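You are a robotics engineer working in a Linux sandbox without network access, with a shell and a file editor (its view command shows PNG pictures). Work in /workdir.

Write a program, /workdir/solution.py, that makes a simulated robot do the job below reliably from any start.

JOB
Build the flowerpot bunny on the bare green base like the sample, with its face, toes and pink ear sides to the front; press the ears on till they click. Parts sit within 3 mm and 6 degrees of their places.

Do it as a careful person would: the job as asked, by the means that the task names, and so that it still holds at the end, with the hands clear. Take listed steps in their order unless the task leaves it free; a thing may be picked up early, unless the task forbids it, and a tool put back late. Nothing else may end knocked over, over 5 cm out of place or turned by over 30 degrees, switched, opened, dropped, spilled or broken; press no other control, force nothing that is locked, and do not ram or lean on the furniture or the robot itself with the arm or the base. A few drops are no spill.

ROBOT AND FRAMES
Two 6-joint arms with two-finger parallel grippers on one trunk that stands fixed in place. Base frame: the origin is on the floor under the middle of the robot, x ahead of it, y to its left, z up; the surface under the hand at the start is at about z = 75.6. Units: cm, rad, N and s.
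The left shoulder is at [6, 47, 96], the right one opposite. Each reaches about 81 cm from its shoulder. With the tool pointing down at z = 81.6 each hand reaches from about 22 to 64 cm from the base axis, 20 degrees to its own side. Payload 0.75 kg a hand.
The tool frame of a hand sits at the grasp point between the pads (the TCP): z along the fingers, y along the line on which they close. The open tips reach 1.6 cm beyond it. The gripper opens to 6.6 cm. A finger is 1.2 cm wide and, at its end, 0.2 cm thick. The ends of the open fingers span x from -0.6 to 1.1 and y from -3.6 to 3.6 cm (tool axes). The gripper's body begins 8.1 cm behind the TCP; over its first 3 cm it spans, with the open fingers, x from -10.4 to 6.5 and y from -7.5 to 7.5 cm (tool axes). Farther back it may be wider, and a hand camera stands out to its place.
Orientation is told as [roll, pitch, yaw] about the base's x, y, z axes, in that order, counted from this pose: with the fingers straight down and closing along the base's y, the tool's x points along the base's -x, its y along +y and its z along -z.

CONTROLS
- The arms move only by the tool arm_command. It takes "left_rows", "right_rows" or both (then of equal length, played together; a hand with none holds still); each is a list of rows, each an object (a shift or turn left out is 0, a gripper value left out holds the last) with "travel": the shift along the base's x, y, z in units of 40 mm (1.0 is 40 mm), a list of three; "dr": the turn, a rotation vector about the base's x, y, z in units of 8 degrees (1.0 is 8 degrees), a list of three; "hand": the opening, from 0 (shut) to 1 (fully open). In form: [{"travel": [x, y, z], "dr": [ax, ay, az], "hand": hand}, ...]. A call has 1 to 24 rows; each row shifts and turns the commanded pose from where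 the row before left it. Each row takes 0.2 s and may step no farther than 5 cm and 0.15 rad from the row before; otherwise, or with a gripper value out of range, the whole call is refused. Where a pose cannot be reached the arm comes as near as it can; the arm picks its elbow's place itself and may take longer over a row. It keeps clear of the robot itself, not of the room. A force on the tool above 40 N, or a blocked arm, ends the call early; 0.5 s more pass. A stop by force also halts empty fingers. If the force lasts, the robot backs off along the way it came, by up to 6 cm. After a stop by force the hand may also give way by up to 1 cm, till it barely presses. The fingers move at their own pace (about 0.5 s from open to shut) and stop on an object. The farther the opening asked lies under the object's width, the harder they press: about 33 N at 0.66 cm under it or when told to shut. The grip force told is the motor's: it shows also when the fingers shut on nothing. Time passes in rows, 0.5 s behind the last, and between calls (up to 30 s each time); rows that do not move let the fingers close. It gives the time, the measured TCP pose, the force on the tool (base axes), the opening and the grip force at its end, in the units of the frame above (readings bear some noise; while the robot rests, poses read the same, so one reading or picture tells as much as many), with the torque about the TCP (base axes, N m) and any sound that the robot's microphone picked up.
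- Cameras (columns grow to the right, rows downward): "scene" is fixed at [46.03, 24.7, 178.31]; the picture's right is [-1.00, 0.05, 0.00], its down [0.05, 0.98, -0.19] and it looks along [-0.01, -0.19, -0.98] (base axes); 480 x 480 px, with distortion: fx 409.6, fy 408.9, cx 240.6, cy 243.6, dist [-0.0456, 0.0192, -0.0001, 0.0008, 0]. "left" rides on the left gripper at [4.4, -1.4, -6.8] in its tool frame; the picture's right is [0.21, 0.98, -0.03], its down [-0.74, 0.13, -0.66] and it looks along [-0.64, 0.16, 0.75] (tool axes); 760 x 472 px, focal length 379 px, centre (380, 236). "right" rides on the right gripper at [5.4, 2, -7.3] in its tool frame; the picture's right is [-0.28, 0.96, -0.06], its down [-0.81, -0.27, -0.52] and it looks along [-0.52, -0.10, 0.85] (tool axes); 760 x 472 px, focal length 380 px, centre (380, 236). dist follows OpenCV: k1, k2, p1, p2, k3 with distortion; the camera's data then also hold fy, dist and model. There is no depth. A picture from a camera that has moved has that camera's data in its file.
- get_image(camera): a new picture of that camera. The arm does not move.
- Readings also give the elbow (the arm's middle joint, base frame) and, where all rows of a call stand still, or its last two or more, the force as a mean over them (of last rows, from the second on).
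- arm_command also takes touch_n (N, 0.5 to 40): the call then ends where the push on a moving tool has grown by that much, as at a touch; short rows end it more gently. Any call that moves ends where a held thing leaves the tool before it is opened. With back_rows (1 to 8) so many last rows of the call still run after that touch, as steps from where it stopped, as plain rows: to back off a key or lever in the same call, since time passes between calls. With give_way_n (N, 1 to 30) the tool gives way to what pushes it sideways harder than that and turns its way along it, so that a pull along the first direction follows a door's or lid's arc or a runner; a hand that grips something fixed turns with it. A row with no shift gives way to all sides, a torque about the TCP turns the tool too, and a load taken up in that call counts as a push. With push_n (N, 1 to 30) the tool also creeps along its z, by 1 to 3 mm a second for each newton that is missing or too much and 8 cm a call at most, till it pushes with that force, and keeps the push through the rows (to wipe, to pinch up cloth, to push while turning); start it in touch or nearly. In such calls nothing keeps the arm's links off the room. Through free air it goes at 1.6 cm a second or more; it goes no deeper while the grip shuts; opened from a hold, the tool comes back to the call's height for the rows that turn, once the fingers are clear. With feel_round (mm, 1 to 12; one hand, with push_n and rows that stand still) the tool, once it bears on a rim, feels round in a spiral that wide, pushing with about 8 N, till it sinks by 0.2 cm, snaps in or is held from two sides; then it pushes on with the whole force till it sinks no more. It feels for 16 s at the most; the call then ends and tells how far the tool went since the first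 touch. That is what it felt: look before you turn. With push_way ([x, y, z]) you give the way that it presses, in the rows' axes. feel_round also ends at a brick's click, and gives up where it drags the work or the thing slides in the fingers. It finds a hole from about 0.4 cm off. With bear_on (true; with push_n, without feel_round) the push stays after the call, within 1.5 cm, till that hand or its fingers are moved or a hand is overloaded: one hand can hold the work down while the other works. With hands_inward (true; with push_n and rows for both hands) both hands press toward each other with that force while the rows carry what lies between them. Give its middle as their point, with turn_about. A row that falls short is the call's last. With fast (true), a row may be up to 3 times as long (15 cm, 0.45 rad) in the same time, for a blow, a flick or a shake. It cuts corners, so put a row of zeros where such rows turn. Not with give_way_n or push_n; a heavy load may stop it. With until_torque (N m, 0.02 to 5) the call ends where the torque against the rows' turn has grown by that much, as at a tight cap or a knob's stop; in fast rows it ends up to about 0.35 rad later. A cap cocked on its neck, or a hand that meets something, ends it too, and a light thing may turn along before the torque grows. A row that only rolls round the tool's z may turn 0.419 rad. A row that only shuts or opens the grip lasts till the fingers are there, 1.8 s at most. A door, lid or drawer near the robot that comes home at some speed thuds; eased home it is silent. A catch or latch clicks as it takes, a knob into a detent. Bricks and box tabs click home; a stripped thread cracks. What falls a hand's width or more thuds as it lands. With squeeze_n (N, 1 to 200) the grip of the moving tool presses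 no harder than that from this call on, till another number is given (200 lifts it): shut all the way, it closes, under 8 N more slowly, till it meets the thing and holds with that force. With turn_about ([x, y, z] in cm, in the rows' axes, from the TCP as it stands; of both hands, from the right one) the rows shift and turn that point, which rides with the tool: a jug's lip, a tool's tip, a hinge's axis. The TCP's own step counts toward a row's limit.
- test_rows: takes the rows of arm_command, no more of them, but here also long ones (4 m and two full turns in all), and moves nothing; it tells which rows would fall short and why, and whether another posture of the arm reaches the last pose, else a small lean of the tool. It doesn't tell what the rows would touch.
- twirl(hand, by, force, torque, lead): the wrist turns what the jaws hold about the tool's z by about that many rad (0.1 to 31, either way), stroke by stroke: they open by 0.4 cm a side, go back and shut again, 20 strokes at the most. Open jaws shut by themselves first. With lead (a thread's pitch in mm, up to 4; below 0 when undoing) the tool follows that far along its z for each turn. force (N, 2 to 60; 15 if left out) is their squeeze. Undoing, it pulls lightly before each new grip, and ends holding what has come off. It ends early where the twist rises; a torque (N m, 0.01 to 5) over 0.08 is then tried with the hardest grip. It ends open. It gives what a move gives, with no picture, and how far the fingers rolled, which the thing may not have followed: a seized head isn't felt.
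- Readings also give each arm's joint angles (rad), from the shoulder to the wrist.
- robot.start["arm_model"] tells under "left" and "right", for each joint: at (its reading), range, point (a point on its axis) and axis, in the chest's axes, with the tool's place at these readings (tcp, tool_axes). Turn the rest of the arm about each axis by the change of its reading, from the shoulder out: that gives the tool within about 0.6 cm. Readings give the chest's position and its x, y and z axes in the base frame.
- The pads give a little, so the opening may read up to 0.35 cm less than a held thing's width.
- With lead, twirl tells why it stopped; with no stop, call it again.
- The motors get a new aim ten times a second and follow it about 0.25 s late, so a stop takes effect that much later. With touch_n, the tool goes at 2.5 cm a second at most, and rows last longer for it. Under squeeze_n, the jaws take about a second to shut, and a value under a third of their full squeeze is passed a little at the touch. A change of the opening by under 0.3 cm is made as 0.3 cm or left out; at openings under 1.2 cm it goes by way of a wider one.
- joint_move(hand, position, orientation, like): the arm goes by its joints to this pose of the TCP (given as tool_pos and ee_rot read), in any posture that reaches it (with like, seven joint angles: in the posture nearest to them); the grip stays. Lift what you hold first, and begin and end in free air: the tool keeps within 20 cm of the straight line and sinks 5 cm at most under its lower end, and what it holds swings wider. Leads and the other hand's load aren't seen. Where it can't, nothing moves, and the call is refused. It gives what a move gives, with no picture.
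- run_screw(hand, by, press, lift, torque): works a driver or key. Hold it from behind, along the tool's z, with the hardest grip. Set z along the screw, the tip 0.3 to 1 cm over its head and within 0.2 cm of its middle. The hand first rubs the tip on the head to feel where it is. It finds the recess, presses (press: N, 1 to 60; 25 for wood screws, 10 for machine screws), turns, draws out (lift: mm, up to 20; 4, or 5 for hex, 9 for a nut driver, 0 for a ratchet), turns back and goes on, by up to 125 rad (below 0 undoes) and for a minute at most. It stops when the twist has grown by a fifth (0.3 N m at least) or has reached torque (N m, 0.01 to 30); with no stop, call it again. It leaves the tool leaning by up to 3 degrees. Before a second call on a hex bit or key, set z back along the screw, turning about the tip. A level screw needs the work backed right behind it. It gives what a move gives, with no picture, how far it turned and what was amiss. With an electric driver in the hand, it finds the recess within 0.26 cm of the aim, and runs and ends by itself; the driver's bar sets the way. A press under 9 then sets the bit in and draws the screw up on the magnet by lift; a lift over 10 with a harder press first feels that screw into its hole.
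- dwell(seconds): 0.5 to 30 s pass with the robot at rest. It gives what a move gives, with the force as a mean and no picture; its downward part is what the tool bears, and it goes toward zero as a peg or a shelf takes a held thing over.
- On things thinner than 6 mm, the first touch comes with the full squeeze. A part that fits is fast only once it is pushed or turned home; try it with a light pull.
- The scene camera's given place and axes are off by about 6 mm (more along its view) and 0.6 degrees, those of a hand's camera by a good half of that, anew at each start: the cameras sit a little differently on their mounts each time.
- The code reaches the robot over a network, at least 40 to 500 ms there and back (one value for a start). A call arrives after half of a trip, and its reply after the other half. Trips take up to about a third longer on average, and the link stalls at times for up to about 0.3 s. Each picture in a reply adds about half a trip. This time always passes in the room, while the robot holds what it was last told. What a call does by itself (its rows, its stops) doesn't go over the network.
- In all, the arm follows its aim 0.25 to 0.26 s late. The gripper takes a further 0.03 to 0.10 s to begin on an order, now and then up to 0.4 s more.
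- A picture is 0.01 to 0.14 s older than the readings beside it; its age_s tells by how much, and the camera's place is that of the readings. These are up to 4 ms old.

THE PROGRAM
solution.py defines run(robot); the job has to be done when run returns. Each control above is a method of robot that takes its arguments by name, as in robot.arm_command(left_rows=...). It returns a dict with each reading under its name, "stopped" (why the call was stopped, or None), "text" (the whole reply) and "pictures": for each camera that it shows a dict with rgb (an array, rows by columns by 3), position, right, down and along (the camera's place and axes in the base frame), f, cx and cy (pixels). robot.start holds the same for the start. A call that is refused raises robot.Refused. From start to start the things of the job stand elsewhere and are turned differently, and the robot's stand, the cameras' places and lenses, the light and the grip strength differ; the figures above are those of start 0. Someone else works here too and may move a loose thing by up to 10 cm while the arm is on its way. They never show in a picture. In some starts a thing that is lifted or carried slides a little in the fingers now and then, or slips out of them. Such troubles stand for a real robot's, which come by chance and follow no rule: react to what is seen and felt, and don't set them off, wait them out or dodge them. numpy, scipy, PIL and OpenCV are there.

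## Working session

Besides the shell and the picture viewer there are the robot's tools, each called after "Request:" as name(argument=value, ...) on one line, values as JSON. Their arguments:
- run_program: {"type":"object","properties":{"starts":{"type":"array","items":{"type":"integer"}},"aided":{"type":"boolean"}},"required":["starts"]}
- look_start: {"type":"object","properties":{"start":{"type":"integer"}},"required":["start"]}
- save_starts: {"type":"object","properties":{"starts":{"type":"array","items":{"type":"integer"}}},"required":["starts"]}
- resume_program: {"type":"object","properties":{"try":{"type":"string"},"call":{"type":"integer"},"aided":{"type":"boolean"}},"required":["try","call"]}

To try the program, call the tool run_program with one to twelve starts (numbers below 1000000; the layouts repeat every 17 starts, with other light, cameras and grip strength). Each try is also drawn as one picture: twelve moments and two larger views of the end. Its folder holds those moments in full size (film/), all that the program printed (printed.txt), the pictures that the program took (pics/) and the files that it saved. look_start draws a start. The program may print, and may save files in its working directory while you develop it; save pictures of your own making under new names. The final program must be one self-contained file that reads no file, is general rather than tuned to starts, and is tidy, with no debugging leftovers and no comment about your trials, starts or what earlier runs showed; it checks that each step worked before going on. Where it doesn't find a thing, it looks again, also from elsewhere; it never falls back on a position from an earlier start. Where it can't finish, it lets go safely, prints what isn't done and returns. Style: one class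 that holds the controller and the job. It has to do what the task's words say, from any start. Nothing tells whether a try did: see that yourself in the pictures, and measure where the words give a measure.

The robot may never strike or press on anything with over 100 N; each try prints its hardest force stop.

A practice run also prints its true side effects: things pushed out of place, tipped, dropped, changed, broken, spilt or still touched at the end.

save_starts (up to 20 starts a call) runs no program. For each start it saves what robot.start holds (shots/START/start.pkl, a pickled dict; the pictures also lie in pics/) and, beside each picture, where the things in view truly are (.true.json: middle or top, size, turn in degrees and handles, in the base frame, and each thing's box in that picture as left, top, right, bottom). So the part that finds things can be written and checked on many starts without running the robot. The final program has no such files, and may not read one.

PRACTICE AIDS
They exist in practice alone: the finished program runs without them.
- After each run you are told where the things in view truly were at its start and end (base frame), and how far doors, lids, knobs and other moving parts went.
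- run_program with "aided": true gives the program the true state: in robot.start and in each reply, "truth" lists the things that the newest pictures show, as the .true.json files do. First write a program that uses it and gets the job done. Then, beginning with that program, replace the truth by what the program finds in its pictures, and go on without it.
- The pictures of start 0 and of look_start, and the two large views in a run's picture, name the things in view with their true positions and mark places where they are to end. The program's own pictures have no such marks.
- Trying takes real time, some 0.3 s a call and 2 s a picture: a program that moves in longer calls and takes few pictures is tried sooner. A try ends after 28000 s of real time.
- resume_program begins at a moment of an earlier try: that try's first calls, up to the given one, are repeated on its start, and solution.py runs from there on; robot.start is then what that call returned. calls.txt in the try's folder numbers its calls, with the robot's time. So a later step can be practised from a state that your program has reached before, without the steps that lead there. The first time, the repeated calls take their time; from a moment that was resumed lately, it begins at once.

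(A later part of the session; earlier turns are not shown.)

```bash
cd /workdir && mkdir -p dev && cat > dev/lib0.py <<'EOF'
import numpy as np, pickle, time, cv2
from scipy.spatial.transform import Rotation as Rot
DOWN=np.diag([-1.,1,-1])
J6=[0,1,3,4,5,6]
def rv(v): return Rot.from_rotvec(v).as_matrix()
def logr(R): return Rot.from_matrix(R).as_rotvec()
def pose(R=None,p=(0,0,0)):
    T=np.eye(4); T[:3,3]=p
    if R is not None: T[:3,:3]=R
    return T
def inv(T): return pose(T[:3,:3].T,-T[:3,:3].T@T[:3,3])
def rpy(r,p,y): return Rot.from_euler('xyz',[r,p,y]).as_matrix()@DOWN
def tool_of(r,h): return pose(rpy(*r[h+'_ee_rot']),r[h+'_tool_pos'])
def cam_of(p):
    R=np.array([p['right'],p['down'],p['along']]).T
    u,_,vt=np.linalg.svd(R)
    return pose(u@vt,p['position'])
class Kin:
    def __init__(s,start,h):
        m=start['arm_model'][h]
        c=np.array(start['chest position'])
        s.at=np.array(m['at'])[J6]; s.rng=np.array(m['range'])[J6]
        s.pt=np.array(m['point'])[J6]+c; s.ax=np.array(m['axis'])[J6]; s.ax/=np.linalg.norm(s.ax,axis=1)[:,None]
        u,_,vt=np.linalg.svd(np.array(m['tool_axes']).T)
        s.T0=pose(u@vt,np.array(m['tcp'])+c)
    def fk(s,q,full=False):
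        T=np.eye(4); P=[];A=[]
        for j in range(6):
            P.append(T[:3,:3]@s.pt[j]+T[:3,3]); A.append(T[:3,:3]@s.ax[j])
            R=cv2.Rodrigues(s.ax[j]*(q[j]-s.at[j]))[0]
            T=T@pose(R,s.pt[j]-R@s.pt[j])
        T=T@s.T0
        return (T,np.array(P),np.array(A)) if full else T
    def jac(s,q):
        T,P,A=s.fk(q,True)
        return T,np.vstack([np.cross(A,T[:3,3]-P).T,A.T])
    def ik(s,G,q):
        q=np.array(q,float)
        for i in range(60):
            T,J=s.jac(q)
            e=np.r_[G[:3,3]-T[:3,3],logr(G[:3,:3]@T[:3,:3].T)]
            W=np.array([1,1,1,20,20,20.])
            if np.abs(e*W).max()<1e-4: return q
            J=J*W[:,None]
            d=np.linalg.solve(J.T@J+1e-2*np.eye(6),J.T@(e*W))
            q+=d*min(1,0.4/np.abs(d).max())
        return None
    def ok(s,q,m=0.05): return q is not None and (q>s.rng[:,0]+m).all() and (q<s.rng[:,1]-m).all()
class Dev:
    def __init__(s,robot):
        s.r=robot; s.last=robot.start; s.log=[]; s.n=0
        s.kin={h:Kin(robot.start,h) for h in('left','right')}
        s.mount={h:inv(s.kin[h].T0)@cam_of(robot.start['pictures'][h]) for h in s.kin}
        s.cmd={}
        s.log.append(('start',{k:v for k,v in robot.start.items()}))
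        for h in s.kin:
            p=np.array(robot.start[h+'_tool_pos'])+[0,0,2]
            s.jm(h,pose(DOWN,p))
    def q(s,h): return np.array(s.last[h+'_joint angles'])[J6]
    def jm(s,h,T):
        s.last=s.r.joint_move(hand=h,position=list(map(float,T[:3,3])),orientation=list(map(float,Rot.from_matrix(T[:3,:3]@DOWN).as_euler('xyz'))))
        s.cmd[h]=T.copy(); s.rec('jm',h)
    def rec(s,tag,h):
        s.log.append((tag,dict(h=h,cmd=s.cmd[h].copy(),r={k:v for k,v in s.last.items() if k not in('pictures',)})))
    def rows(s,h,Ts,**kw):
        grip=kw.pop('grip',None)
        for i in range(0,len(Ts),24):
            rows=[]
            for T in Ts[i:i+24]:
                C=s.cmd[h]
                rows.append({'travel':list(map(float,(T[:3,3]-C[:3,3])/4)),'dr':list(map(float,logr(T[:3,:3]@C[:3,:3].T)/np.radians(8)))})
                if grip is not None: rows[-1]['hand']=float(grip)
                s.cmd[h]=T.copy()
            s.last=s.r.arm_command(**{h+'_rows':rows},**kw); s.rec('cmd',h)
            if s.last['stopped']: print('stopped',s.last['stopped']); break
        return s.last
    def line(s,h,G,step=3,hold=0,**kw):
        C=s.cmd[h]; w=logr(G[:3,:3]@C[:3,:3].T); d=G[:3,3]-C[:3,3]
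        n=max(1,int(np.ceil(max(np.linalg.norm(d)/step,np.linalg.norm(w)/0.14))))
        return s.rows(h,[pose(rv(w*i/n)@C[:3,:3],C[:3,3]+d*i/n) for i in range(1,n+1)]+[G]*hold,**kw)
    def go(s,h,G,**kw):
        k=s.kin[h]; q0=k.ik(s.cmd[h],s.q(h)); 
        yaw=Rot.from_matrix(G[:3,:3]@DOWN).as_euler('xyz')[2]
        q1=k.ik(G,k.at)
        if q1 is not None: q1[5]=(q1[5]+np.pi)%(2*np.pi)-np.pi
        if not k.ok(q1): return None
        n=1
        while True:
            Ts=[k.fk(q0+(q1-q0)*i/n) for i in range(n+1)]
            if all(np.linalg.norm(a[:3,3]-b[:3,3])<4 and np.linalg.norm(logr(a[:3,:3]@b[:3,:3].T))<0.145 for a,b in zip(Ts,Ts[1:])): break
            n+=1
        return s.rows(h,Ts[1:]+[G],**kw)
    def pic(s,c,tag=''):
        r=s.r.get_image(camera=c); p=dict(r['pictures'][c])
        s.log.append(('pic',dict(c=c,tag=tag,p=p,r={k:v for k,v in s.last.items() if k!='pictures'},truth=r.get('truth'))))
        return p
    def save(s): pickle.dump(s.log,open('log.pkl','wb'))
    def truth(s,name):
        return [t for t in s.r.start['truth'] if name in t['name']]
EOF
cat > dev/e1.py <<'EOF'
def run(robot):
    d=Dev(robot)
    rng=np.random.default_rng(0)
    b=np.array(d.truth('green')[0]['centre']); b[2]-=3
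    park={'left':pose(DOWN,[28,40,105]),'right':pose(DOWN,[28,-40,108])}
    for h in park: d.go(h,park[h])
    d.pic('scene')
    for h,sg in(('left',1),('right',-1)):
        n=0
        yaws=np.linspace(-2.6,1.4,26)*sg
        for yaw in yaws:
            for t in range(30):
                R=rv([0,0,yaw])@rv(np.r_[rng.normal(0,0.12,2),0]*(n%2))@DOWN
                Rc=R@d.mount[h][:3,:3]
                ray=Rc@np.array([rng.uniform(-.3,.3),rng.uniform(-.42,-.3),1])
                z=rng.uniform(17,27)
                pc=b-ray*(z/-ray[2])
                G=pose(Rc,pc)@inv(d.mount[h])
                if G[2,3]>b[2]+11 and d.go(h,G) is not None:
                    d.pic(h); n+=1; break
        d.go(h,park[h])
    d.save()
EOF
cat dev/lib0.py dev/e1.py > solution.py
```

```text
(no output)
```

Request:
run_program(starts=[0], aided=true)

```text
start 0: the program ran to its end; ended at 98 s after 69 calls; force stops 0; side effects: none; picture: runs/004_start0/film.png
truly, at the start (base frame, cm): green plaster base middle [48.6, 1.1, 80.1], turned -101.0 degrees; wooden bunny paw middle [42.0, 29.0, 76.3], turned 95.0 degrees; wooden bunny paw middle [31.8, -24.7, 76.3], turned -180.0 degrees; flowered clay pot middle [36.8, -0.1, 78.0], turned -89.0 degrees; blue pleated ruff middle [54.7, 17.4, 76.0], turned 77.0 degrees; wooden bunny head middle [43.1, 19.7, 77.8], turned -172.0 degrees; wooden carrot ornament middle [47.2, -11.0, 76.2], turned 110.0 degrees; wooden bunny ear middle [39.2, -6.8, 79.8], turned -100.0 degrees; wooden bunny ear middle [37.0, -10.1, 79.8], turned 121.0 degrees; sample flowerpot bunny middle [44.6, -31.5, 84.9], turned -89.0 degrees; drying peg holder middle [38.1, -10.7, 76.6], turned -92.0 degrees; rubber stamp middle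 [54.5, -27.9, 76.9], turned -90.0 degrees; ink pad middle [61.9, -17.4, 76.4], turned -120.0 degrees; wooden gift tag middle [60.6, -7.3, 75.7], turned -2.0 degrees; ink pad lid middle [68.5, -21.2, 75.9], turned to 180.0 degrees (shut 0.0, open 180.0); wooden plaque middle [65.8, -34.6, 75.9], turned -79.0 degrees
truly, at the end (base frame, cm): green plaster base middle [48.6, 1.1, 80.1], turned -101.0 degrees; wooden bunny paw middle [42.0, 29.0, 76.3], turned 95.0 degrees; wooden bunny paw middle [31.8, -24.7, 76.3], turned -180.0 degrees; flowered clay pot middle [36.8, -0.1, 78.0], turned -89.0 degrees; blue pleated ruff middle [54.7, 17.4, 76.0], turned 77.0 degrees; wooden bunny head middle [43.1, 19.7, 77.8], turned -172.0 degrees; wooden carrot ornament middle [47.2, -11.0, 76.2], turned 110.0 degrees; wooden bunny ear middle [39.2, -6.8, 79.8], turned -100.0 degrees; wooden bunny ear middle [37.0, -10.1, 79.8], turned 121.0 degrees; sample flowerpot bunny middle [44.6, -31.5, 84.9], turned -89.0 degrees; rubber stamp middle [54.5, -27.9, 76.9], turned -90.0 degrees; drying peg holder middle [38.1, -10.7, 76.6], turned -92.0 degrees
truly, parts that move: ink pad lid turns from 0 (shut) to 180 (open) degrees: 180 at the start, 180 to 180 on the way, 180 at the end; soap pump plunger slides from 0 (shut) to 12 (open) mm: -0 at the start, -0 to -0 on the way, -0 at the end
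```

```bash
cd /workdir; ls runs/004_start0; df -h . | tail -1; cat > dev/u.py <<'EOF'
import numpy as np, cv2, pickle, glob
def mont(ims,cols,name='v/a.png',s=1,rgb=True):
    ims=[cv2.resize(i,None,fx=s,fy=s,interpolation=cv2.INTER_AREA if s<1 else cv2.INTER_CUBIC) if s!=1 else i for i in ims]
    H=max(i.shape[0] for i in ims); W=max(i.shape[1] for i in ims)
    rows=(len(ims)+cols-1)//cols
    o=np.zeros((rows*H,cols*W,3),np.uint8)
    for k,i in enumerate(ims):
        if i.ndim==2: i=np.dstack([i]*3)
        o[k//cols*H:k//cols*H+i.shape[0],k%cols*W:k%cols*W+i.shape[1]]=i
    cv2.imwrite('/workdir/'+name,o[...,::-1] if rgb else o)
def load(n):
    return pickle.load(open(glob.glob('/workdir/runs/%03d_*/**/log.pkl'%n,recursive=True)[0],'rb'))
EOF
python3 -c "
import sys; sys.path.insert(0,'dev')
from u import *
L=load(4)
P=[x for t,x in L if t=='pic']
print(len(P),[x['c'][0] for x in P])
mont([x['p']['rgb'] for x in P[1::4]][:12],3,s=0.7)
print(P[3]['truth'][0])
"; ls runs/004_start0/pics | head -12
```

```text
calls.txt
film
film.png
log.pkl
pics
printed.txt
solution.py
/dev/vda        252G  1.5G   80G   2% /
32 ['s', 'l', 'l', 'l', 'l', 'l', 'l', 'l', 'l', 'l', 'l', 'l', 'l', 'l', 'l', 'l', 'l', 'l', 'l', 'l', 'l', 'l', 'l', 'r', 'r', 'r', 'r', 'r', 'r', 'r', 'r', 'r']
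{'name': 'green plaster base', 'centre': [48.6, 1.1, 80.1], 'size': [10.9, 10.9, 9.2], 'yaw': -101.0, 'tilt': 0, 'foot_top_z': [75.6, 84.7]}
000_left.json
000_left.png
000_right.json
000_right.png
000_scene.json
000_scene.png
006_scene.json
006_scene.png
009_left.json
009_left.png
011_left.json
011_left.png
```

View /workdir/v/a.png

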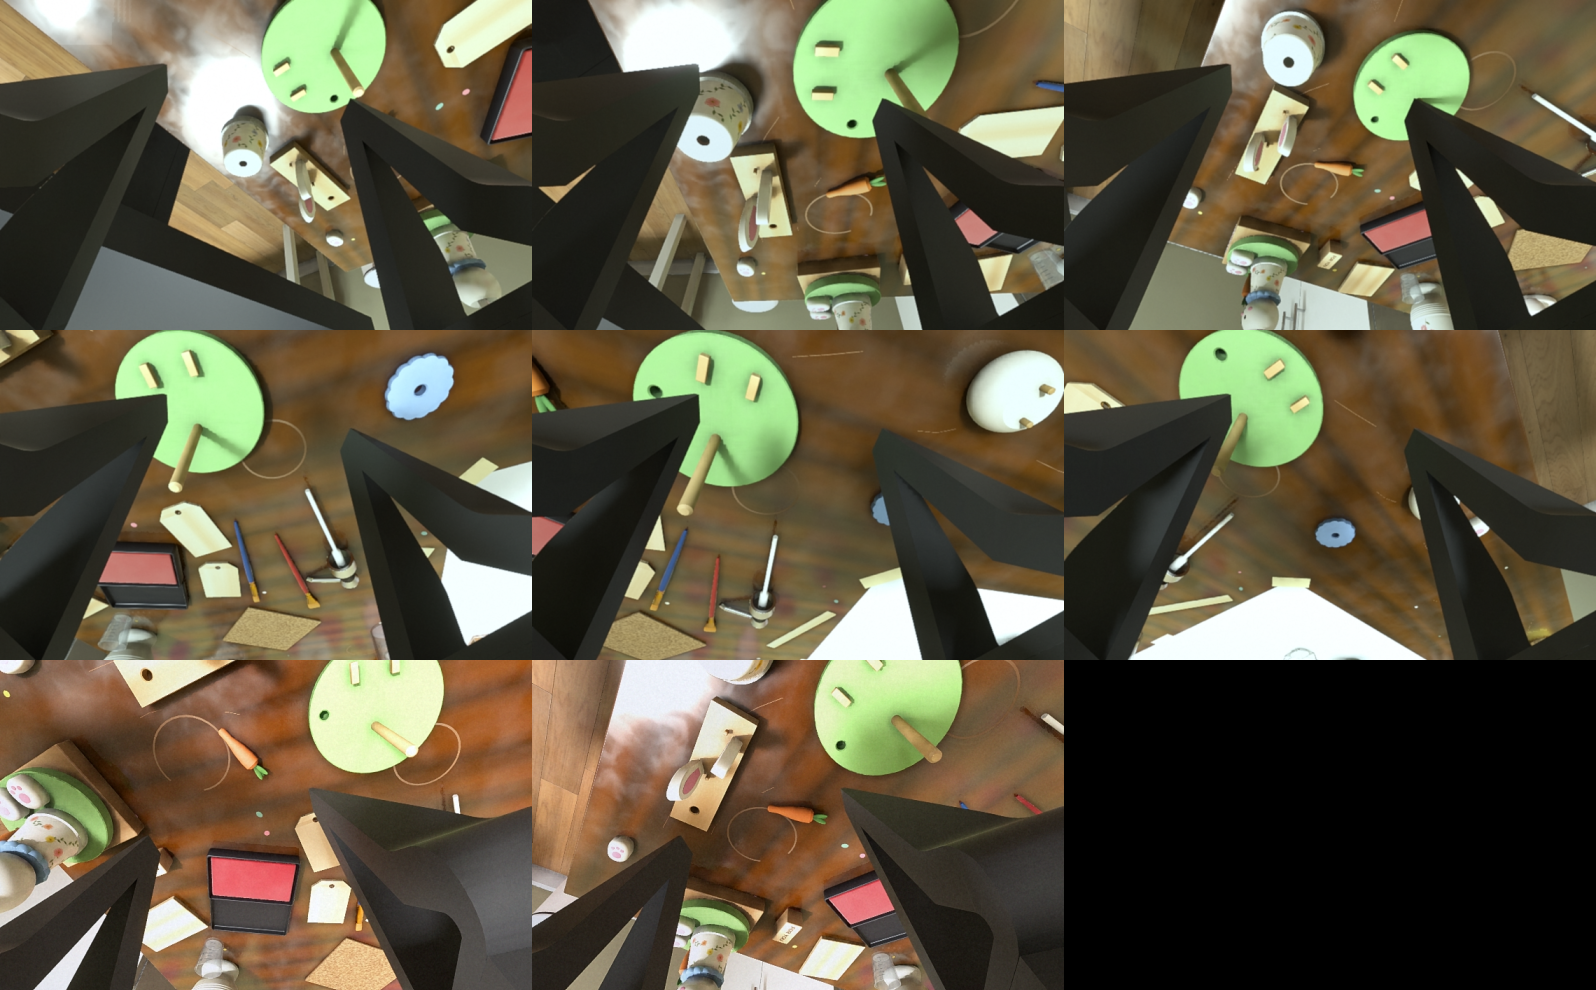

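```bash
cd /workdir && cat > /tmp/a.py <<'EOF'
import sys; sys.path.insert(0,'/workdir/dev')
from u import *; from lib0 import *
np.set_printoptions(precision=3,suppress=True,linewidth=200)
L=load(4); st=L[0][1]
kin={h:Kin(st,h) for h in('left','right')}
for h in kin:
    T,P,A=kin[h].fk(np.zeros(6),True); print(h,T,P,A,sep='\n')
for t,x in L[::3]:
    if t=='pic' and x['c']!='scene':
        h=x['c']; q=np.array(x['r'][h+'_joint angles'])[J6]
        T=kin[h].fk(q); E=inv(T)@tool_of(x['r'],h); M=inv(tool_of(x['r'],h))@cam_of(x['p'])
        print(h[0],q,E[:3,3],logr(E[:3,:3]),M[:3,3],logr(M[:3,:3]))
import json
for i in range(17):
    s=pickle.load(open(f'shots/{i}/start.pkl','rb'))
    o=[]
    for h in('left','right'):
        p=s['pictures'][h]; C=cam_of(p); M=inv(Kin(s,h).T0)@C
        o+=[M[:3,3].round(1),M[:3,2].round(2),round(M[0,0],2)]
    print(i,*o)
EOF
python3 /tmp/a.py
```

```text
left
[[  1.      0.001  -0.001  11.943]
 [ -0.001   1.     -0.     47.018]
 [  0.001   0.      1.    175.979]
 [  0.      0.      0.      1.   ]]
[[  5.99   47.01   91.19 ]
 [  5.99   47.01   96.   ]
 [ 11.949  47.007 126.001]
 [ 11.951  47.005 146.   ]
 [ 11.952  47.009 156.002]
 [ 11.949  47.009 166.476]]
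[[ 0.  0. -1.]
 [-0.  1.  0.]
 [-0.  1. -0.]
 [-0. -0. -1.]
 [-0.  1. -0.]
 [ 0.  0. -1.]]
right
[[  1.     -0.001  -0.001  11.936]
 [  0.001   1.      0.    -46.99 ]
 [  0.001  -0.      1.    175.966]
 [  0.      0.      0.      1.   ]]
[[  5.99  -46.99   91.2  ]
 [  5.99  -46.99   96.   ]
 [ 11.949 -46.99  125.999]
 [ 11.948 -46.986 145.996]
 [ 11.948 -46.995 155.991]
 [ 11.947 -46.991 166.464]]
[[ 0.  0.  1.]
 [-0.  1.  0.]
 [-0.  1.  0.]
 [-0. -0.  1.]
 [ 0.  1.  0.]
 [ 0.  0.  1.]]
l [ 0.681  0.771  0.846  0.08   1.571 -1.772] [ 0.016 -0.013  0.053] [ 0.001 -0.001 -0.002] [ 4.305 -1.261 -6.804] [-0.625 -0.464  1.312]
l [ 0.845  0.909  0.747  0.     1.513 -1.122] [ 0.032 -0.001 -0.04 ] [ 0.001 -0.001 -0.001] [ 4.329 -1.235 -6.817] [-0.625 -0.462  1.312]
l [ 0.77   0.768  0.827  0.194  1.559 -0.726] [ 0.007 -0.021  0.011] [ 0.002  0.    -0.   ] [ 4.316 -1.261 -6.808] [-0.626 -0.464  1.311]
l [ 0.857  0.974  0.529  0.     1.665 -0.147] [ 0.02  -0.006  0.051] [-0.001  0.003  0.001] [ 4.332 -1.215 -6.828] [-0.626 -0.465  1.311]
l [ 0.92   0.6    1.093 -0.038  1.356  0.398] [-0.025  0.002  0.022] [-0.001 -0.    -0.   ] [ 4.334 -1.231 -6.812] [-0.624 -0.464  1.311]
l [0.82  0.897 0.782 0.005 1.491 0.77 ] [ 0.037 -0.052  0.011] [-0.001 -0.     0.003] [ 4.251 -1.285 -6.797] [-0.625 -0.468  1.309]
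l [ 0.929  0.918  0.613 -0.068  1.546  1.36 ] [ 0.014 -0.036  0.042] [-0.    -0.    -0.001] [ 4.295 -1.209 -6.839] [-0.624 -0.464  1.311]
r [0.665 0.876 0.819 0.182 1.395 0.595] [0.03  0.033 0.045] [ 0.    -0.    -0.002] [ 5.478  1.918 -7.276] [-0.438 -0.473  1.821]
r [0.834 0.939 0.693 0.    1.539 1.267] [-0.005 -0.019 -0.051] [-0.     0.001 -0.001] [ 5.52   1.947 -7.258] [-0.44  -0.474  1.82 ]
r [ 0.932  0.876  0.569 -0.038  1.696  1.84 ] [ 0.    -0.019  0.032] [ 0.001 -0.    -0.001] [ 5.498  1.935 -7.279] [-0.439 -0.473  1.821]
0 [ 4.3 -1.3 -6.8] [-0.64  0.16  0.75] 0.21 [ 5.5  1.9 -7.3] [-0.52 -0.1   0.85] -0.28
1 [ 5.  -1.2 -6.9] [-0.57  0.12  0.81] 0.18 [ 5.8  1.  -7.2] [-0.56 -0.17  0.81] -0.27
2 [ 5.  -1.1 -7.2] [-0.61  0.17  0.78] 0.25 [ 4.7  1.1 -6.7] [-0.64 -0.13  0.76] -0.27
3 [ 5.2 -1.1 -7.1] [-0.52  0.13  0.84] 0.2 [ 4.9  1.  -6.8] [-0.58 -0.09  0.81] -0.26
4 [ 5.1 -1.3 -6.9] [-0.55  0.08  0.83] 0.3 [ 4.8  1.6 -6.7] [-0.56 -0.16  0.81] -0.26
5 [ 4.8 -0.6 -6.8] [-0.59  0.19  0.78] 0.3 [ 5.   0.9 -7.2] [-0.53 -0.18  0.83] -0.33
6 [ 5.2 -0.8 -7. ] [-0.58  0.13  0.8 ] 0.25 [ 5.1  1.  -6.8] [-0.61 -0.15  0.78] -0.28
7 [ 5.2 -1.3 -7.3] [-0.57  0.13  0.81] 0.29 [ 5.1  1.7 -6.6] [-0.64 -0.12  0.75] -0.19
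8 [ 4.6 -1.6 -7.1] [-0.59  0.11  0.8 ] 0.16 [ 5.8  1.1 -7.3] [-0.52 -0.11  0.85] -0.25
9 [ 5.6 -1.4 -7.4] [-0.56  0.17  0.81] 0.33 [ 5.3  1.7 -6.9] [-0.61 -0.13  0.78] -0.31
10 [ 4.8 -0.5 -6.8] [-0.52  0.13  0.84] 0.26 [ 5.6  1.2 -7.1] [-0.52 -0.19  0.83] -0.2
11 [ 5.2 -1.1 -6.9] [-0.57  0.15  0.81] 0.24 [ 4.6  1.1 -6.7] [-0.64 -0.13  0.76] -0.29
12 [ 5.3 -1.3 -7.2] [-0.51  0.19  0.84] 0.3 [ 5.   0.9 -6.9] [-0.57 -0.14  0.81] -0.19
13 [ 5.3 -1.9 -7.1] [-0.61  0.1   0.78] 0.26 [ 5.8  1.3 -7.1] [-0.63 -0.15  0.76] -0.21
14 [ 5.2 -1.8 -7.3] [-0.57  0.09  0.82] 0.18 [ 5.4  1.2 -7.3] [-0.6  -0.16  0.79] -0.29
15 [ 4.8 -1.8 -7.2] [-0.64  0.15  0.75] 0.22 [ 5.4  1.9 -7.2] [-0.57 -0.12  0.81] -0.17
16 [ 5.1 -1.2 -7.3] [-0.6   0.14  0.79] 0.22 [ 5.9  1.4 -7.2] [-0.59 -0.18  0.79] -0.25
```

```bash
cd /workdir && cat > dev/sfm.py <<'EOF'
import sys; sys.path.insert(0,'/workdir/dev')
from u import *; from lib0 import *
import scipy.sparse as sp, scipy.sparse.linalg as spl
np.set_printoptions(precision=3,suppress=True,linewidth=200)
def Kof(p): return np.array([[p['f'],0,p['cx']],[0,p['f'],p['cy']],[0,0,1.]])
def fmask(P,h):
    G=np.array([x['p']['rgb'].max(2) for x in P if x['c']==h])
    S=np.array([x['p']['rgb'][...,0].astype(int)-x['p']['rgb'][...,2] for x in P if x['c']==h])
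    m=(np.percentile(S,80,axis=0)<18)
    return cv2.dilate(m.astype(np.uint8),np.ones((13,13),np.uint8))
def tracks(P,z0):
    masks={h:fmask(P,h) for h in set(x['c'] for x in P)}
    sift=cv2.SIFT_create(2500,contrastThreshold=0.012)
    F=[]
    for x in P:
        p=x['p']; C=cam_of(p); K=Kof(p); s=14
        A=np.array([[1/s,0,15],[0,-1/s,45],[0,0,z0],[0,0,1.]])
        H=K@inv(C)[:3]@A
        g=cv2.GaussianBlur(cv2.cvtColor(p['rgb'],cv2.COLOR_RGB2GRAY),(0,0),0.7)
        w=cv2.warpPerspective(g,H,(80*s,90*s),flags=cv2.WARP_INVERSE_MAP|cv2.INTER_LINEAR,borderMode=cv2.BORDER_REPLICATE)
        m=1-masks[x['c']]; m[:6]=0;m[-6:]=0;m[:,:6]=0;m[:,-6:]=0
        m=cv2.warpPerspective(m,H,(80*s,90*s),flags=cv2.WARP_INVERSE_MAP|cv2.INTER_NEAREST)
        k,d=sift.detectAndCompute(w,m)
        ok=[i for i,a in enumerate(k) if a.size<14]
        uv=np.array([(*k[i].pt,1) for i in ok])@H.T; d=d[ok]
        d=np.sqrt(d/d.sum(1,keepdims=True))
        fr=uv[:,2]>0
        F.append(((uv[:,:2]/uv[:,2:])[fr],d[fr]))
    par={}
    def find(a):
        while par.setdefault(a,a)!=a: a=par[a]
        return a
    bf=cv2.BFMatcher()
    for i in range(len(P)):
        for j in range(i):
            m=[a for a,b in bf.knnMatch(F[i][1],F[j][1],k=2) if a.distance<0.8*b.distance]
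            if len(m)<15: continue
            n=lambda k,u:(u-[P[k]['p']['cx'],P[k]['p']['cy']])/P[k]['p']['f']
            a=n(i,F[i][0][[t.queryIdx for t in m]]); b=n(j,F[j][0][[t.trainIdx for t in m]])
            def gp(k,u):
                C=cam_of(P[k]['p']); r=np.c_[u,np.ones(len(u))]@C[:3,:3].T
                return C[:3,3]+r*((z0-C[2,3])/r[:,2:])
            near=np.linalg.norm(gp(i,a)-gp(j,b),axis=1)<10
            m=[t for t,o in zip(m,near) if o]; a=a[near]; b=b[near]
            if len(m)<15: continue
            E,inl=cv2.findEssentialMat(a,b,np.eye(3),cv2.RANSAC,0.999,1.0/380)
            if inl.sum()<14: continue
            for t,o in zip(m,inl.ravel()):
                if o: par[find((i,t.queryIdx))]=find((j,t.trainIdx))
    T={}
    for a in list(par): T.setdefault(find(a),[]).append(a)
    obs=[]; n=0
    for t in T.values():
        if len(t)>=3 and len(set(a[0] for a in t))==len(t):
            obs+=[(a[0],n,*F[a[0]][0][a[1]]) for a in t]; n+=1
    return np.array(obs)
def skew(v):
    z=np.zeros(len(v)); return np.stack([z,-v[:,2],v[:,1],v[:,2],z,-v[:,0],-v[:,1],v[:,0],z],1).reshape(-1,3,3)
def ba(P,obs,z0,intr=True):
    ci=obs[:,0].astype(int); pi=obs[:,1].astype(int); uv=obs[:,2:]
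    C0=np.array([cam_of(x['p']) for x in P]); C=C0.copy(); n=len(P); m=pi.max()+1
    f=np.array([x['p']['f'] for x in P])[ci]; c=np.array([380,236.]); hi=np.array([x['c']=='right' for x in P]).astype(int)[ci]
    r=np.einsum('nij,nj->ni',C[ci,:3,:3],np.c_[(uv-c)/f[:,None],np.ones(len(uv))])
    g=C[ci,:3,3]+r*((z0-C[ci,2,3])/r[:,2])[:,None]
    X=np.array([np.median(g[pi==k],0) for k in range(m)]); X0=X.copy(); I=np.zeros((2,4))
    for it in range(60):
        sc=max(0.6,20*0.8**it)
        d=X[pi]-C[ci,:3,3]; Rt=C[ci,:3,:3].transpose(0,2,1); Y=np.einsum('nij,nj->ni',Rt,d)
        xy=Y[:,:2]/Y[:,2:]; r2=(xy**2).sum(1,keepdims=True)
        e=xy*f[:,None]*(1+I[hi,:1]+I[hi,3:]*r2)+c+I[hi,1:3]-uv
        w=1/np.sqrt(1+(e**2).sum(1)/sc**2)/0.5
        D=np.zeros((len(e),2,3)); D[:,0,0]=D[:,1,1]=1; D[:,:,2]=-xy; D*=(f/Y[:,2])[:,None,None]
        JX=D@Rt
        JI=np.zeros((len(e),2,4)); JI[:,:,0]=xy*f[:,None]; JI[:,0,1]=JI[:,1,2]=1; JI[:,:,3]=xy*f[:,None]*r2
        J=np.concatenate([-JX,JX@skew(d),JX,JI],2)*w[:,None,None]
        col=np.concatenate([ci[:,None]*6+np.arange(6),6*n+pi[:,None]*3+np.arange(3),6*n+3*m+hi[:,None]*4+np.arange(4)],1)
        A=sp.csr_matrix((J.ravel(),(np.repeat(np.arange(2*len(e)),13),np.repeat(col,2,0).ravel())),shape=(2*len(e),6*n+3*m+8))
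        pe=np.r_[np.c_[C[:,:3,3]-C0[:,:3,3],logr(C[:,:3,:3]@C0[:,:3,:3].transpose(0,2,1))].ravel(),(X-X0).ravel(),I.ravel()]
        pw=1/np.r_[np.tile([2,2,2,.2,.2,.2],n),np.tile([100,100,1 if it<10 else 100],m),np.tile([.03,5,5,.05],2)*(1 if intr and it>20 else 1e-4)]**2
        dx=-spl.spsolve((A.T@A+sp.diags(pw+1e-2)).tocsc(),A.T@(e*w[:,None]).ravel()+pw*pe)
        dc=dx[:6*n].reshape(n,6); C[:,:3,3]+=dc[:,:3]; C[:,:3,:3]=rv(dc[:,3:])@C[:,:3,:3]; X+=dx[6*n:-8].reshape(m,3); I+=dx[-8:].reshape(2,4)
    en=np.linalg.norm(e,axis=1)
    print('obs',len(e),'med',np.median(en),'intr',I, np.bincount(ci[en<1]))
    return C,X,en
if __name__=='__main__':
    n=int(sys.argv[1]); L=load(n); st=L[0][1]; z0=st['truth'][0]['foot_top_z'][0]
    P=[x for t,x in L if t=='pic' and x['c']!='scene']
    obs=tracks(P,z0); C,X,en=ba(P,obs,z0)
    pickle.dump((obs,C,X,en),open(f'/workdir/dev/sfm{n}.pkl','wb'))
    for x,c in zip(P,C):
        c0=cam_of(x['p']); h=x['c']
        print(h[0],np.array(x['r'][h+'_joint angles'])[J6],c[:3,3]-c0[:3,3],np.degrees(logr(c[:3,:3]@c0[:3,:3].T)))
    w=np.ones(len(X))
    A=np.c_[X[:,:2]-[48,0],np.ones(len(X))]
    for s in np.geomspace(2,0.05,30):
        k=np.linalg.lstsq(A*w[:,None],X[:,2]*w,rcond=None)[0]; w=1/(1+((A@k-X[:,2])/s)**2)
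    print('plane',np.degrees(k[:2]),k[2],(w>.5).mean())
EOF
time python3 dev/sfm.py 4
```

```text
obs 3523 med 0.2671308289044737 intr [[ 0.004 -0.7   -0.91   0.002]
 [-0.003 -1.494 -1.998  0.004]] [ 88  89 120 113 118  85 113 137 170 103 142  45 141  94 107 163 108  14  19  25   9  11 167  12 181 173  75  66 123 118  83]
l [ 0.756  0.953  0.459 -0.005  1.759 -1.836] [-1.908 -1.409 -0.148] [ 0.006 -0.467  0.852]
l [ 0.681  0.771  0.846  0.08   1.571 -1.772] [-1.76  -2.231  0.279] [ 0.072 -0.495  1.09 ]
l [ 0.771  0.84   0.789  0.003  1.543 -1.52 ] [-1.38  -1.495  0.572] [ 0.078 -0.394  0.97 ]
l [ 0.737  0.764  0.953  0.134  1.398 -1.414] [-1.129 -1.562  0.846] [ 0.214 -0.289  1.198]
l [ 0.845  0.909  0.747  0.     1.513 -1.122] [-0.701 -0.724  1.05 ] [ 0.13  -0.284  1.008]
l [ 0.986  0.911  0.668 -0.208  1.689 -0.841] [ 0.336 -0.289  0.337] [ 0.119 -0.266  0.758]
l [ 0.784  1.098  0.272 -0.003  1.799 -0.852] [-1.184 -1.034  0.418] [ 0.24  -0.293  0.75 ]
l [ 0.77   0.768  0.827  0.194  1.559 -0.726] [-0.261 -1.15  -0.037] [ 0.474 -0.078  1.071]
l [ 0.932  0.749  0.84   0.002  1.588 -0.4  ] [ 0.81  -0.396 -0.318] [ 0.3   -0.042  0.972]
l [ 0.759  0.747  0.99   0.213  1.346 -0.438] [-0.211 -0.949  0.753] [0.495 0.038 1.177]
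l [ 0.857  0.974  0.529  0.     1.665 -0.147] [-0.165 -0.182  0.476] [ 0.323 -0.001  0.857]
l [ 1.051  0.581  1.25  -0.209  1.108  0.274] [1.664 0.282 0.521] [0.025 0.417 1.001]
l [0.759 0.946 0.616 0.    1.606 0.087] [-0.867 -0.783  0.727] [ 0.241 -0.009  0.815]
l [ 0.92   0.6    1.093 -0.038  1.356  0.398] [ 1.042 -0.29  -0.283] [0.145 0.248 1.   ]
l [ 0.812  0.791  0.768 -0.002  1.613  0.445] [-0.045 -0.522 -0.218] [0.165 0.149 0.781]
l [0.672 0.728 0.934 0.204 1.51  0.454] [-0.546 -1.344  0.039] [0.41  0.144 0.954]
l [0.82  0.897 0.782 0.005 1.491 0.77 ] [-0.315  0.05   1.208] [0.203 0.205 0.942]
l [ 1.004  0.672  1.121 -0.218  1.279  1.164] [1.199 0.694 0.722] [-0.177  0.539  0.779]
l [0.899 0.806 0.714 0.    1.649 1.169] [ 0.468  0.5   -0.464] [0.183 0.281 0.821]
l [ 0.929  0.918  0.613 -0.068  1.546  1.36 ] [0.075 1.243 0.288] [-0.018  0.439  0.772]
l [ 0.89   0.984  0.506 -0.002  1.676  1.477] [-0.303  1.242 -0.114] [ 0.607 -0.314  0.277]
l [ 0.918  0.995  0.501 -0.066  1.655  1.663] [-0.388  1.674  1.076] [-1.808  0.047  0.666]
r [0.778 1.019 0.264 0.002 1.887 0.572] [-0.419  2.095 -1.474] [-3.022  0.92  -3.628]
r [0.665 0.876 0.819 0.182 1.395 0.595] [-0.424  2.974  0.173] [-3.184  1.895 -1.758]
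r [0.775 0.883 0.564 0.005 1.719 0.887] [ 0.219  1.976 -1.263] [-2.944  0.925 -3.063]
r [ 0.88   0.543  1.199 -0.026  1.213  1.161] [ 1.953  1.691 -1.15 ] [-2.655  0.833 -2.16 ]
r [0.834 0.939 0.693 0.    1.539 1.267] [0.779 1.164 0.234] [-3.13   0.463 -2.601]
r [0.834 0.67  1.15  0.019 1.234 1.421] [ 1.293  1.528 -0.236] [-2.874  0.944 -1.851]
r [0.885 0.949 0.52  0.003 1.7   1.641] [ 0.77   0.095 -0.783] [-3.079  0.189 -3.033]
r [ 0.932  0.876  0.569 -0.038  1.696  1.84 ] [ 1.317 -0.226 -1.368] [-2.925  0.042 -3.187]
r [0.923 1.023 0.517 0.    1.63  2.314] [ 0.382 -0.733  0.178] [-3.147 -0.08  -2.929]
plane [0.707 1.225] 79.92766239272106 0.218707015130674
real	0m22.846s
user	0m25.277s
sys	0m0.473s
```

```bash
cd /workdir && cat > dev/kfit.py <<'EOF'
import sys; sys.path.insert(0,'/workdir/dev')
from u import *; from lib0 import *
from scipy.optimize import least_squares
np.set_printoptions(precision=3,suppress=True,linewidth=200)
n=int(sys.argv[1]); L=load(n); st=L[0][1]
P=[x for t,x in L if t=='pic' and x['c']!='scene']
obs,C,X,en=pickle.load(open(f'/workdir/dev/sfm{n}.pkl','rb'))
cnt=np.bincount(obs[en<1,0].astype(int))
for h in('left','right'):
    k=Kin(st,h); M=inv(k.T0)@cam_of(st['pictures'][h])
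    I=[i for i,x in enumerate(P) if x['c']==h and cnt[i]>40]
    Q=[k.ik(cam_of(P[i]['p'])@inv(M),np.array(P[i]['r'][h+'_joint angles'])[J6]) for i in I]
    def grav(q):
        T,Pt,A=k.fk(q,True)
        ms=[(1,0.8,(Pt[1]+Pt[2])/2),(2,0.7,(Pt[2]+Pt[4])/2),(5,0.9,T[:3,3]-T[:3,2]*11-T[:3,0]*1)]
        return np.array([sum(m*9.8*A[j]@np.cross(p-Pt[j],[0,0,-1])/100 for l,m,p in ms if l>=j) for j in range(6)])
    G=[grav(q) for q in Q]
    for flex in(1e-6,0.02):
        def res(x,show=False):
            o=[]
            for q,g,i in zip(Q,G,I):
                T=k.fk(q+x[:6]+x[6:12]*g)@M@pose(rv(x[15:18]),x[12:15])
                c=C[i].copy(); c[:3,3]=(c[:3,3]-[48,0,95])*(1+x[24]); c=pose(rv(x[21:24]),x[18:21]+[48,0,95])@c
                e=np.r_[(T[:3,3]-c[:3,3])/0.03,logr(T[:3,:3]@c[:3,:3].T)/0.001]; o.append(e)
                if show: print(q,e[:3]*.3,e[3:]*.057)
            return np.r_[np.ravel(o),x/np.r_[[.05]*6,[flex]*6,[.3]*3,[.006]*3,[10]*3,[.2]*3,1]]
        r=least_squares(res,np.zeros(25),x_scale='jac'); x=r.x
        print(h,'cost',r.cost,'off',np.degrees(x[:6]),'flex',x[6:12],'mount',x[12:15],np.degrees(x[15:18]),'gauge',x[18:21],np.degrees(x[21:24]),x[24])
    res(x,True)
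EOF
python3 dev/kfit.py 4
```

```text
left cost 41.39477316809844 off [ 0.058 -0.15   0.022  0.8   -0.765  1.082] flex [-0. -0.  0.  0. -0.  0.] mount [ 0.232  0.098 -0.628] [0.226 0.187 0.12 ] gauge [ 2.027 -1.461 -0.324] [-1.168  0.014  0.15 ] 0.26781553427416693
left cost 37.42378005258429 off [ 0.06   0.285 -1.808  0.781 -0.808  1.093] flex [ 0.    -0.     0.009  0.008 -0.004 -0.002] mount [ 0.23   0.052 -0.565] [0.197 0.179 0.112] gauge [ 2.043 -1.468 -0.873] [-0.894  0.23   0.163] 0.26828440611947524
[ 0.757  0.956  0.452 -0.005  1.762 -1.836] [ 0.189 -0.222  0.038] [-0.033  0.02  -0.068]
[ 0.681  0.771  0.848  0.08   1.569 -1.771] [-0.167 -0.537 -0.183] [ 0.051  0.043 -0.073]
[ 0.771  0.842  0.785  0.001  1.543 -1.517] [ 0.035  0.089 -0.004] [ 0.006 -0.003 -0.017]
[ 0.737  0.766  0.951  0.134  1.398 -1.413] [-0.214 -0.077 -0.195] [ 0.017 -0.012 -0.06 ]
[ 0.844  0.91   0.745 -0.001  1.514 -1.122] [0.076 0.07  0.244] [ 0.048 -0.006 -0.037]
[ 0.985  0.913  0.667 -0.209  1.69  -0.842] [ 0.189  0.172 -0.233] [-0.044 -0.021 -0.058]
[ 0.784  1.113  0.243 -0.004  1.813 -0.852] [-0.302  0.665  0.199] [-0.022 -0.014 -0.005]
[ 0.77   0.768  0.827  0.194  1.559 -0.725] [-0.304  0.005 -0.192] [-0.008 -0.032 -0.018]
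[ 0.931  0.749  0.837  0.001  1.59  -0.399] [0.177 0.002 0.361] [ 0.015 -0.012 -0.05 ]
[ 0.759  0.748  0.988  0.212  1.346 -0.438] [-0.113  0.028 -0.324] [-0.031 -0.017 -0.016]
[ 0.857  0.975  0.529 -0.002  1.666 -0.148] [ 0.184  0.059 -0.142] [-0.022 -0.015  0.003]
[ 1.05   0.582  1.249 -0.21   1.108  0.274] [-0.029 -0.135 -0.252] [-0.023 -0.006 -0.004]
[0.759 0.947 0.614 0.    1.607 0.086] [ 0.165 -0.367 -0.008] [0.025 0.014 0.092]
[ 0.919  0.6    1.094 -0.039  1.355  0.399] [-0.178  0.254  0.551] [ 0.021  0.041 -0.003]
[ 0.812  0.79   0.767 -0.002  1.612  0.445] [-0.323 -0.522  0.439] [ 0.061 -0.011  0.124]
[0.671 0.727 0.935 0.205 1.509 0.454] [-0.051  0.356  0.106] [-0.016  0.028  0.111]
[0.821 0.899 0.779 0.004 1.489 0.769] [ 0.666  0.159 -0.403] [-0.047  0.002  0.066]Traceback (most recent call last):
  File "/workdir/dev/kfit.py", line 17, in <module>
    G=[grav(q) for q in Q]
       ~~~~^^^
  File "/workdir/dev/kfit.py", line 14, in grav
    T,Pt,A=k.fk(q,True)
           ~~~~^^^^^^^^
  File "/workdir/dev/lib0.py", line 30, in fk
    R=cv2.Rodrigues(s.ax[j]*(q[j]-s.at[j]))[0]
                             ~^^^
TypeError: 'NoneType' object is not subscriptable
```

```bash
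cd /workdir && python3 - <<'EOF'
import re
s=open('dev/lib0.py').read()
s=s.replace("    def ok(s,q","""    def fitq(s,G,q0):
        q=np.array(q0,float)
        for i in range(8):
            T,J=s.jac(q); W=np.array([1,1,1,50,50,50.])/0.01
            e=np.r_[G[:3,3]-T[:3,3],logr(G[:3,:3]@T[:3,:3].T)]*W; J=J*W[:,None]
            q+=np.linalg.solve(J.T@J+np.eye(6)/0.01**2,J.T@e+(q0-q)/0.01**2)
        return q
    def aik(s,G):
        T,P,A=s.fk(np.zeros(6),True); sg=np.sign(A[0,2])
        w=G[:3,3]-G[:3,2]*(T[2,3]-P[4,2])-P[1]
        a=np.arctan2(w[1],w[0]); r=np.hypot(w[0],w[1]); u=P[2]-P[1]; l1=np.linalg.norm(u); l2=P[4,2]-P[2,2]; b=np.arctan2(u[0],u[2])
        c=(w@w-l1*l1-l2*l2)/(2*l1*l2)
        if abs(c)>0.985: return None
        e=np.arccos(c); q2=np.arctan2(r,w[2])-np.arctan2(l2*np.sin(e),l1+l2*c)-b; q3=e+b
        R=(rv([0,0,a])@rv([0,q2+q3,0])).T@G[:3,:3]
        q4,q5,q6=Rot.from_matrix(R).as_euler('ZYZ')
        return np.array([a*sg,q2,q3,q4*sg,q5,q6*sg])
    def ok(s,q""")
s=s.replace("""        q1=k.ik(G,k.at)
        if q1 is not None: q1[5]=(q1[5]+np.pi)%(2*np.pi)-np.pi
""","        q1=k.aik(G)\n").replace("q0=k.ik(s.cmd[h],s.q(h)); ","q0=k.aik(s.cmd[h])")
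open('dev/lib0.py','w').write(s)
s=open('dev/kfit.py').read().replace("k.ik(cam","k.fitq(cam")
open('dev/kfit.py','w').write(s)
EOF
python3 dev/kfit.py 4 | grep -A12 '^right'
```

```text
right cost 156.69409431484954 off [ 0.239 -0.183 -3.432 -2.714  7.069  3.454] flex [ 0. -0.  0. -0.  0. -0.] mount [ 0.529  0.025 -0.323] [0.205 0.129 0.073] gauge [ 1.52  -1.514  1.947] [-1.102 -0.33  -0.707] 0.2720453037995676
right cost 147.35774023121576 off [ 0.244  0.577 -1.881 -2.56   6.8    3.609] flex [-0.    -0.002 -0.009 -0.036  0.003 -0.023] mount [ 0.548  0.14  -0.582] [0.198 0.176 0.105] gauge [ 1.596 -1.374  2.76 ] [-0.446 -0.929 -0.847] 0.2715041919104731
[0.779 1.027 0.247 0.002 1.894 0.572] [ 2.549 -0.181  0.122] [0.005 0.126 0.14 ]
[0.775 0.885 0.558 0.005 1.723 0.887] [-0.648 -0.163 -0.265] [-0.14  -0.071  0.019]
[ 0.879  0.543  1.205 -0.026  1.214  1.16 ] [-1.104  0.92   0.296] [ 0.007  0.012 -0.164]
[0.834 0.94  0.689 0.    1.541 1.266] [-1.828 -0.235 -0.157] [ 0.037 -0.041  0.022]
[0.833 0.665 1.154 0.023 1.23  1.419] [ 0.187  1.511 -0.575] [-0.029 -0.024 -0.026]
[0.884 0.955 0.509 0.004 1.704 1.64 ] [ 0.81  -0.192  0.   ] [0.012 0.019 0.034]
[ 0.931  0.876  0.569 -0.038  1.696  1.839] [-1.158 -1.273  0.654] [ 0.035 -0.063 -0.134]
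[ 0.923  1.025  0.512 -0.     1.632  2.313] [ 1.193 -0.387 -0.075] [ 0.027 -0.007  0.113]
```

Request:
save_starts(starts=[17,18,19,20,21,22,23,24,25,26,27,28,29,30,31,32,33,34,51,68])

```text
shots/17: start.pkl, pics/000_scene.true.json, pics/000_right.true.json, pics/000_left.true.json
shots/18: start.pkl, pics/000_scene.true.json, pics/000_right.true.json, pics/000_left.true.json
shots/19: start.pkl, pics/000_scene.true.json, pics/000_right.true.json, pics/000_left.true.json
shots/20: start.pkl, pics/000_scene.true.json, pics/000_right.true.json, pics/000_left.true.json
shots/21: start.pkl, pics/000_scene.true.json, pics/000_right.true.json, pics/000_left.true.json
shots/22: start.pkl, pics/000_scene.true.json, pics/000_right.true.json, pics/000_left.true.json
shots/23: start.pkl, pics/000_scene.true.json, pics/000_right.true.json, pics/000_left.true.json
shots/24: start.pkl, pics/000_scene.true.json, pics/000_right.true.json, pics/000_left.true.json
shots/25: start.pkl, pics/000_scene.true.json, pics/000_right.true.json, pics/000_left.true.json
shots/26: start.pkl, pics/000_scene.true.json, pics/000_right.true.json, pics/000_left.true.json
shots/27: start.pkl, pics/000_scene.true.json, pics/000_right.true.json, pics/000_left.true.json
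shots/28: start.pkl, pics/000_scene.true.json, pics/000_right.true.json, pics/000_left.true.json
shots/29: start.pkl, pics/000_scene.true.json, pics/000_right.true.json, pics/000_left.true.json
shots/30: start.pkl, pics/000_scene.true.json, pics/000_right.true.json, pics/000_left.true.json
shots/31: start.pkl, 
shots/32: start.pkl, pics/000_scene.true.json, pics/000_right.true.json, pics/000_left.true.json
shots/33: start.pkl, pics/000_scene.true.json, pics/000_right.true.json, pics/000_left.true.json
shots/34: start.pkl, pics/000_scene.true.json, pics/000_right.true.json, pics/000_left.true.json
shots/51: start.pkl, pics/000_scene.true.json, pics/000_right.true.json, pics/000_left.true.json
shots/68: start.pkl, pics/000_scene.true.json, pics/000_right.true.json, pics/000_left.true.json
```

```bash
cd /workdir && cat >> dev/u.py <<'EOF'
import json, os
NAMES={'green plaster base':'base','wooden bunny paw':'paw','flowered clay pot':'pot','blue pleated ruff':'ruff','wooden bunny head':'head','wooden carrot ornament':'carrot','wooden bunny ear':'ear','sample flowerpot bunny':'sample','drying peg holder':'holder'}
def shot_truth(i):
    o={}
    for c in ['scene','left','right']:
        f=f'/workdir/shots/{i}/pics/000_{c}.true.json'
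        if os.path.exists(f):
            for t in json.load(open(f))['things']:
                if 'size' in t: o[(t['name'],tuple(t['centre']))]=dict(t,kind=NAMES.get(t['name'],t['name']))
    return [o[k] for k in sorted(o)]
EOF
python3 -c "
import sys; sys.path.insert(0,'dev')
from u import *
for i in [0,17,34,51,68,1,18,6,23,13,30]:
    print(i,' '.join('%s(%.0f,%.0f,%.0f)'%(t['kind'],*t['centre'][:2],t['yaw']) for t in shot_truth(i) if t['name'] in NAMES),[t['size'][0] for t in shot_truth(i) if t['kind']=='base'])
import os
S=sorted(int(i) for i in os.listdir('shots'))
print(set((t['kind'],t['tilt']) for i in S for t in shot_truth(i)))
for i in S:
    b=[t for t in shot_truth(i) if t['kind']=='base']
    if b: b=b[0]; print((i,round(np.hypot(b['centre'][0]-6,b['centre'][1]-47)),round(np.hypot(b['centre'][0]-6,b['centre'][1]+47)),int(b['yaw']),b['size'][0]),end=' ')
"; ls shots/31/pics
```

```text
0 ruff(55,17,77) holder(38,-11,-92) pot(37,-0,-89) base(49,1,-101) sample(45,-32,-89) ear(37,-10,121) ear(39,-7,-100) head(43,20,-172) paw(32,-25,-180) paw(42,29,95) carrot(47,-11,110) [10.9]
17 ruff(55,17,77) holder(38,-11,-92) pot(37,-0,-89) base(49,1,-101) sample(45,-32,-89) ear(37,-10,121) ear(39,-7,-100) head(43,20,-172) paw(32,-25,-180) paw(42,29,95) carrot(47,-11,110) [10.9]
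34 ruff(55,17,77) holder(38,-11,-92) pot(37,-0,-89) base(49,1,-101) sample(45,-32,-89) ear(37,-10,121) ear(39,-7,-100) head(43,20,-172) paw(32,-25,-180) paw(42,29,95) carrot(47,-11,110) [10.9]
51 ruff(55,17,77) holder(38,-11,-92) pot(37,-0,-89) base(49,1,-101) sample(45,-32,-89) ear(37,-10,121) ear(39,-7,-100) head(43,20,-172) paw(32,-25,-180) paw(42,29,95) carrot(47,-11,110) [10.9]
68 ruff(55,17,77) holder(38,-11,-92) pot(37,-0,-89) base(49,1,-101) sample(45,-32,-89) ear(37,-10,121) ear(39,-7,-100) head(43,20,-172) paw(32,-25,-180) paw(42,29,95) carrot(47,-11,110) [10.9]
1 ruff(59,28,-30) holder(50,-14,-105) pot(63,12,-63) base(54,2,-99) sample(53,-32,-91) ear(49,-14,-169) ear(50,-9,29) head(41,-2,-141) paw(46,12,-82) paw(51,20,127) carrot(59,-12,86) [11.3]
18 ruff(59,28,-30) holder(50,-14,-105) pot(63,12,-63) base(54,2,-99) sample(53,-32,-91) ear(49,-14,-169) ear(50,-9,29) head(41,-2,-141) paw(46,12,-82) paw(51,20,127) carrot(59,-12,86) [11.3]
6 ruff(48,11,179) holder(34,-24,-92) pot(39,6,62) base(45,-12,11) sample(41,-44,-97) ear(33,-20,-17) ear(34,-25,-101) head(47,4,-126) paw(40,-24,-103) paw(55,10,155) carrot(48,-25,11) [11.6]
23 ruff(48,11,179) holder(34,-24,-92) pot(39,6,62) base(45,-12,11) sample(41,-44,-97) ear(33,-20,-17) ear(34,-25,-101) head(47,4,-126) paw(40,-24,-103) paw(55,10,155) carrot(48,-25,11) [11.6]
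13 ruff(48,-22,-47) holder(50,-8,-74) pot(52,24,-104) base(55,5,-62) sample(63,-23,-85) ear(47,-5,93) ear(49,-10,6) head(45,21,-10) paw(44,10,38) paw(48,32,-126) carrot(57,-10,-163) [11.7]
30 ruff(48,-22,-47) holder(50,-8,-74) pot(52,24,-104) base(55,5,-62) ear(47,-5,93) ear(49,-10,6) head(45,21,-10) paw(44,10,38) paw(48,32,-126) carrot(57,-10,-163) [11.7]
{('carrot', 85), ('rubber stamp', 0), ('soap pump', 89), ('small paintbrush', 1), ('small paintbrush', 4), ('base', 0), ('carrot', 84), ('rubber stamp', 90), ('ink pad', 0), ('sample', 0), ('ear', 0), ('paw', 0), ('pot', 0), ('head', 0), ('wooden plaque', 0), ('wooden gift tag', 0), ('wooden gift tag', 180), ('holder', 0), ('ruff', 0)}
(0, 63, 64, -101, 10.9) (1, 66, 69, -99, 11.3) (2, 61, 64, -108, 11.2) (3, 66, 58, -79, 11.4) (4, 72, 59, -125, 11.1) (5, 71, 64, -100, 10.8) (6, 71, 52, 11, 11.6) (7, 77, 59, -103, 11.3) (8, 58, 66, -87, 11.1) (9, 66, 60, -89, 10.7) (10, 72, 50, -174, 11.4) (11, 63, 66, -87, 11.5) (12, 57, 74, 89, 11.0) (13, 65, 71, -62, 11.7) (14, 63, 61, -90, 11.1) (15, 60, 65, -72, 11.3) (16, 53, 71, -86, 11.0) (17, 63, 64, -101, 10.9) (18, 66, 69, -99, 11.3) (19, 61, 64, -108, 11.2) (20, 66, 58, -79, 11.4) (21, 72, 59, -125, 11.1) (22, 71, 64, -100, 10.8) (23, 71, 52, 11, 11.6) (24, 77, 59, -103, 11.3) (25, 58, 66, -87, 11.1) (26, 66, 60, -89, 10.7) (27, 72, 50, -174, 11.4) (28, 63, 66, -87, 11.5) (29, 57, 74, 89, 11.0) (30, 65, 71, -62, 11.7) (32, 59, 65, -72, 11.3) (33, 53, 71, -86, 11.0) (34, 63, 64, -101, 10.9) (51, 63, 64, -101, 10.9) (68, 63, 64, -101, 10.9) 000_left.json
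000_left.png
000_right.json
000_right.png
000_scene.json
000_scene.png
```

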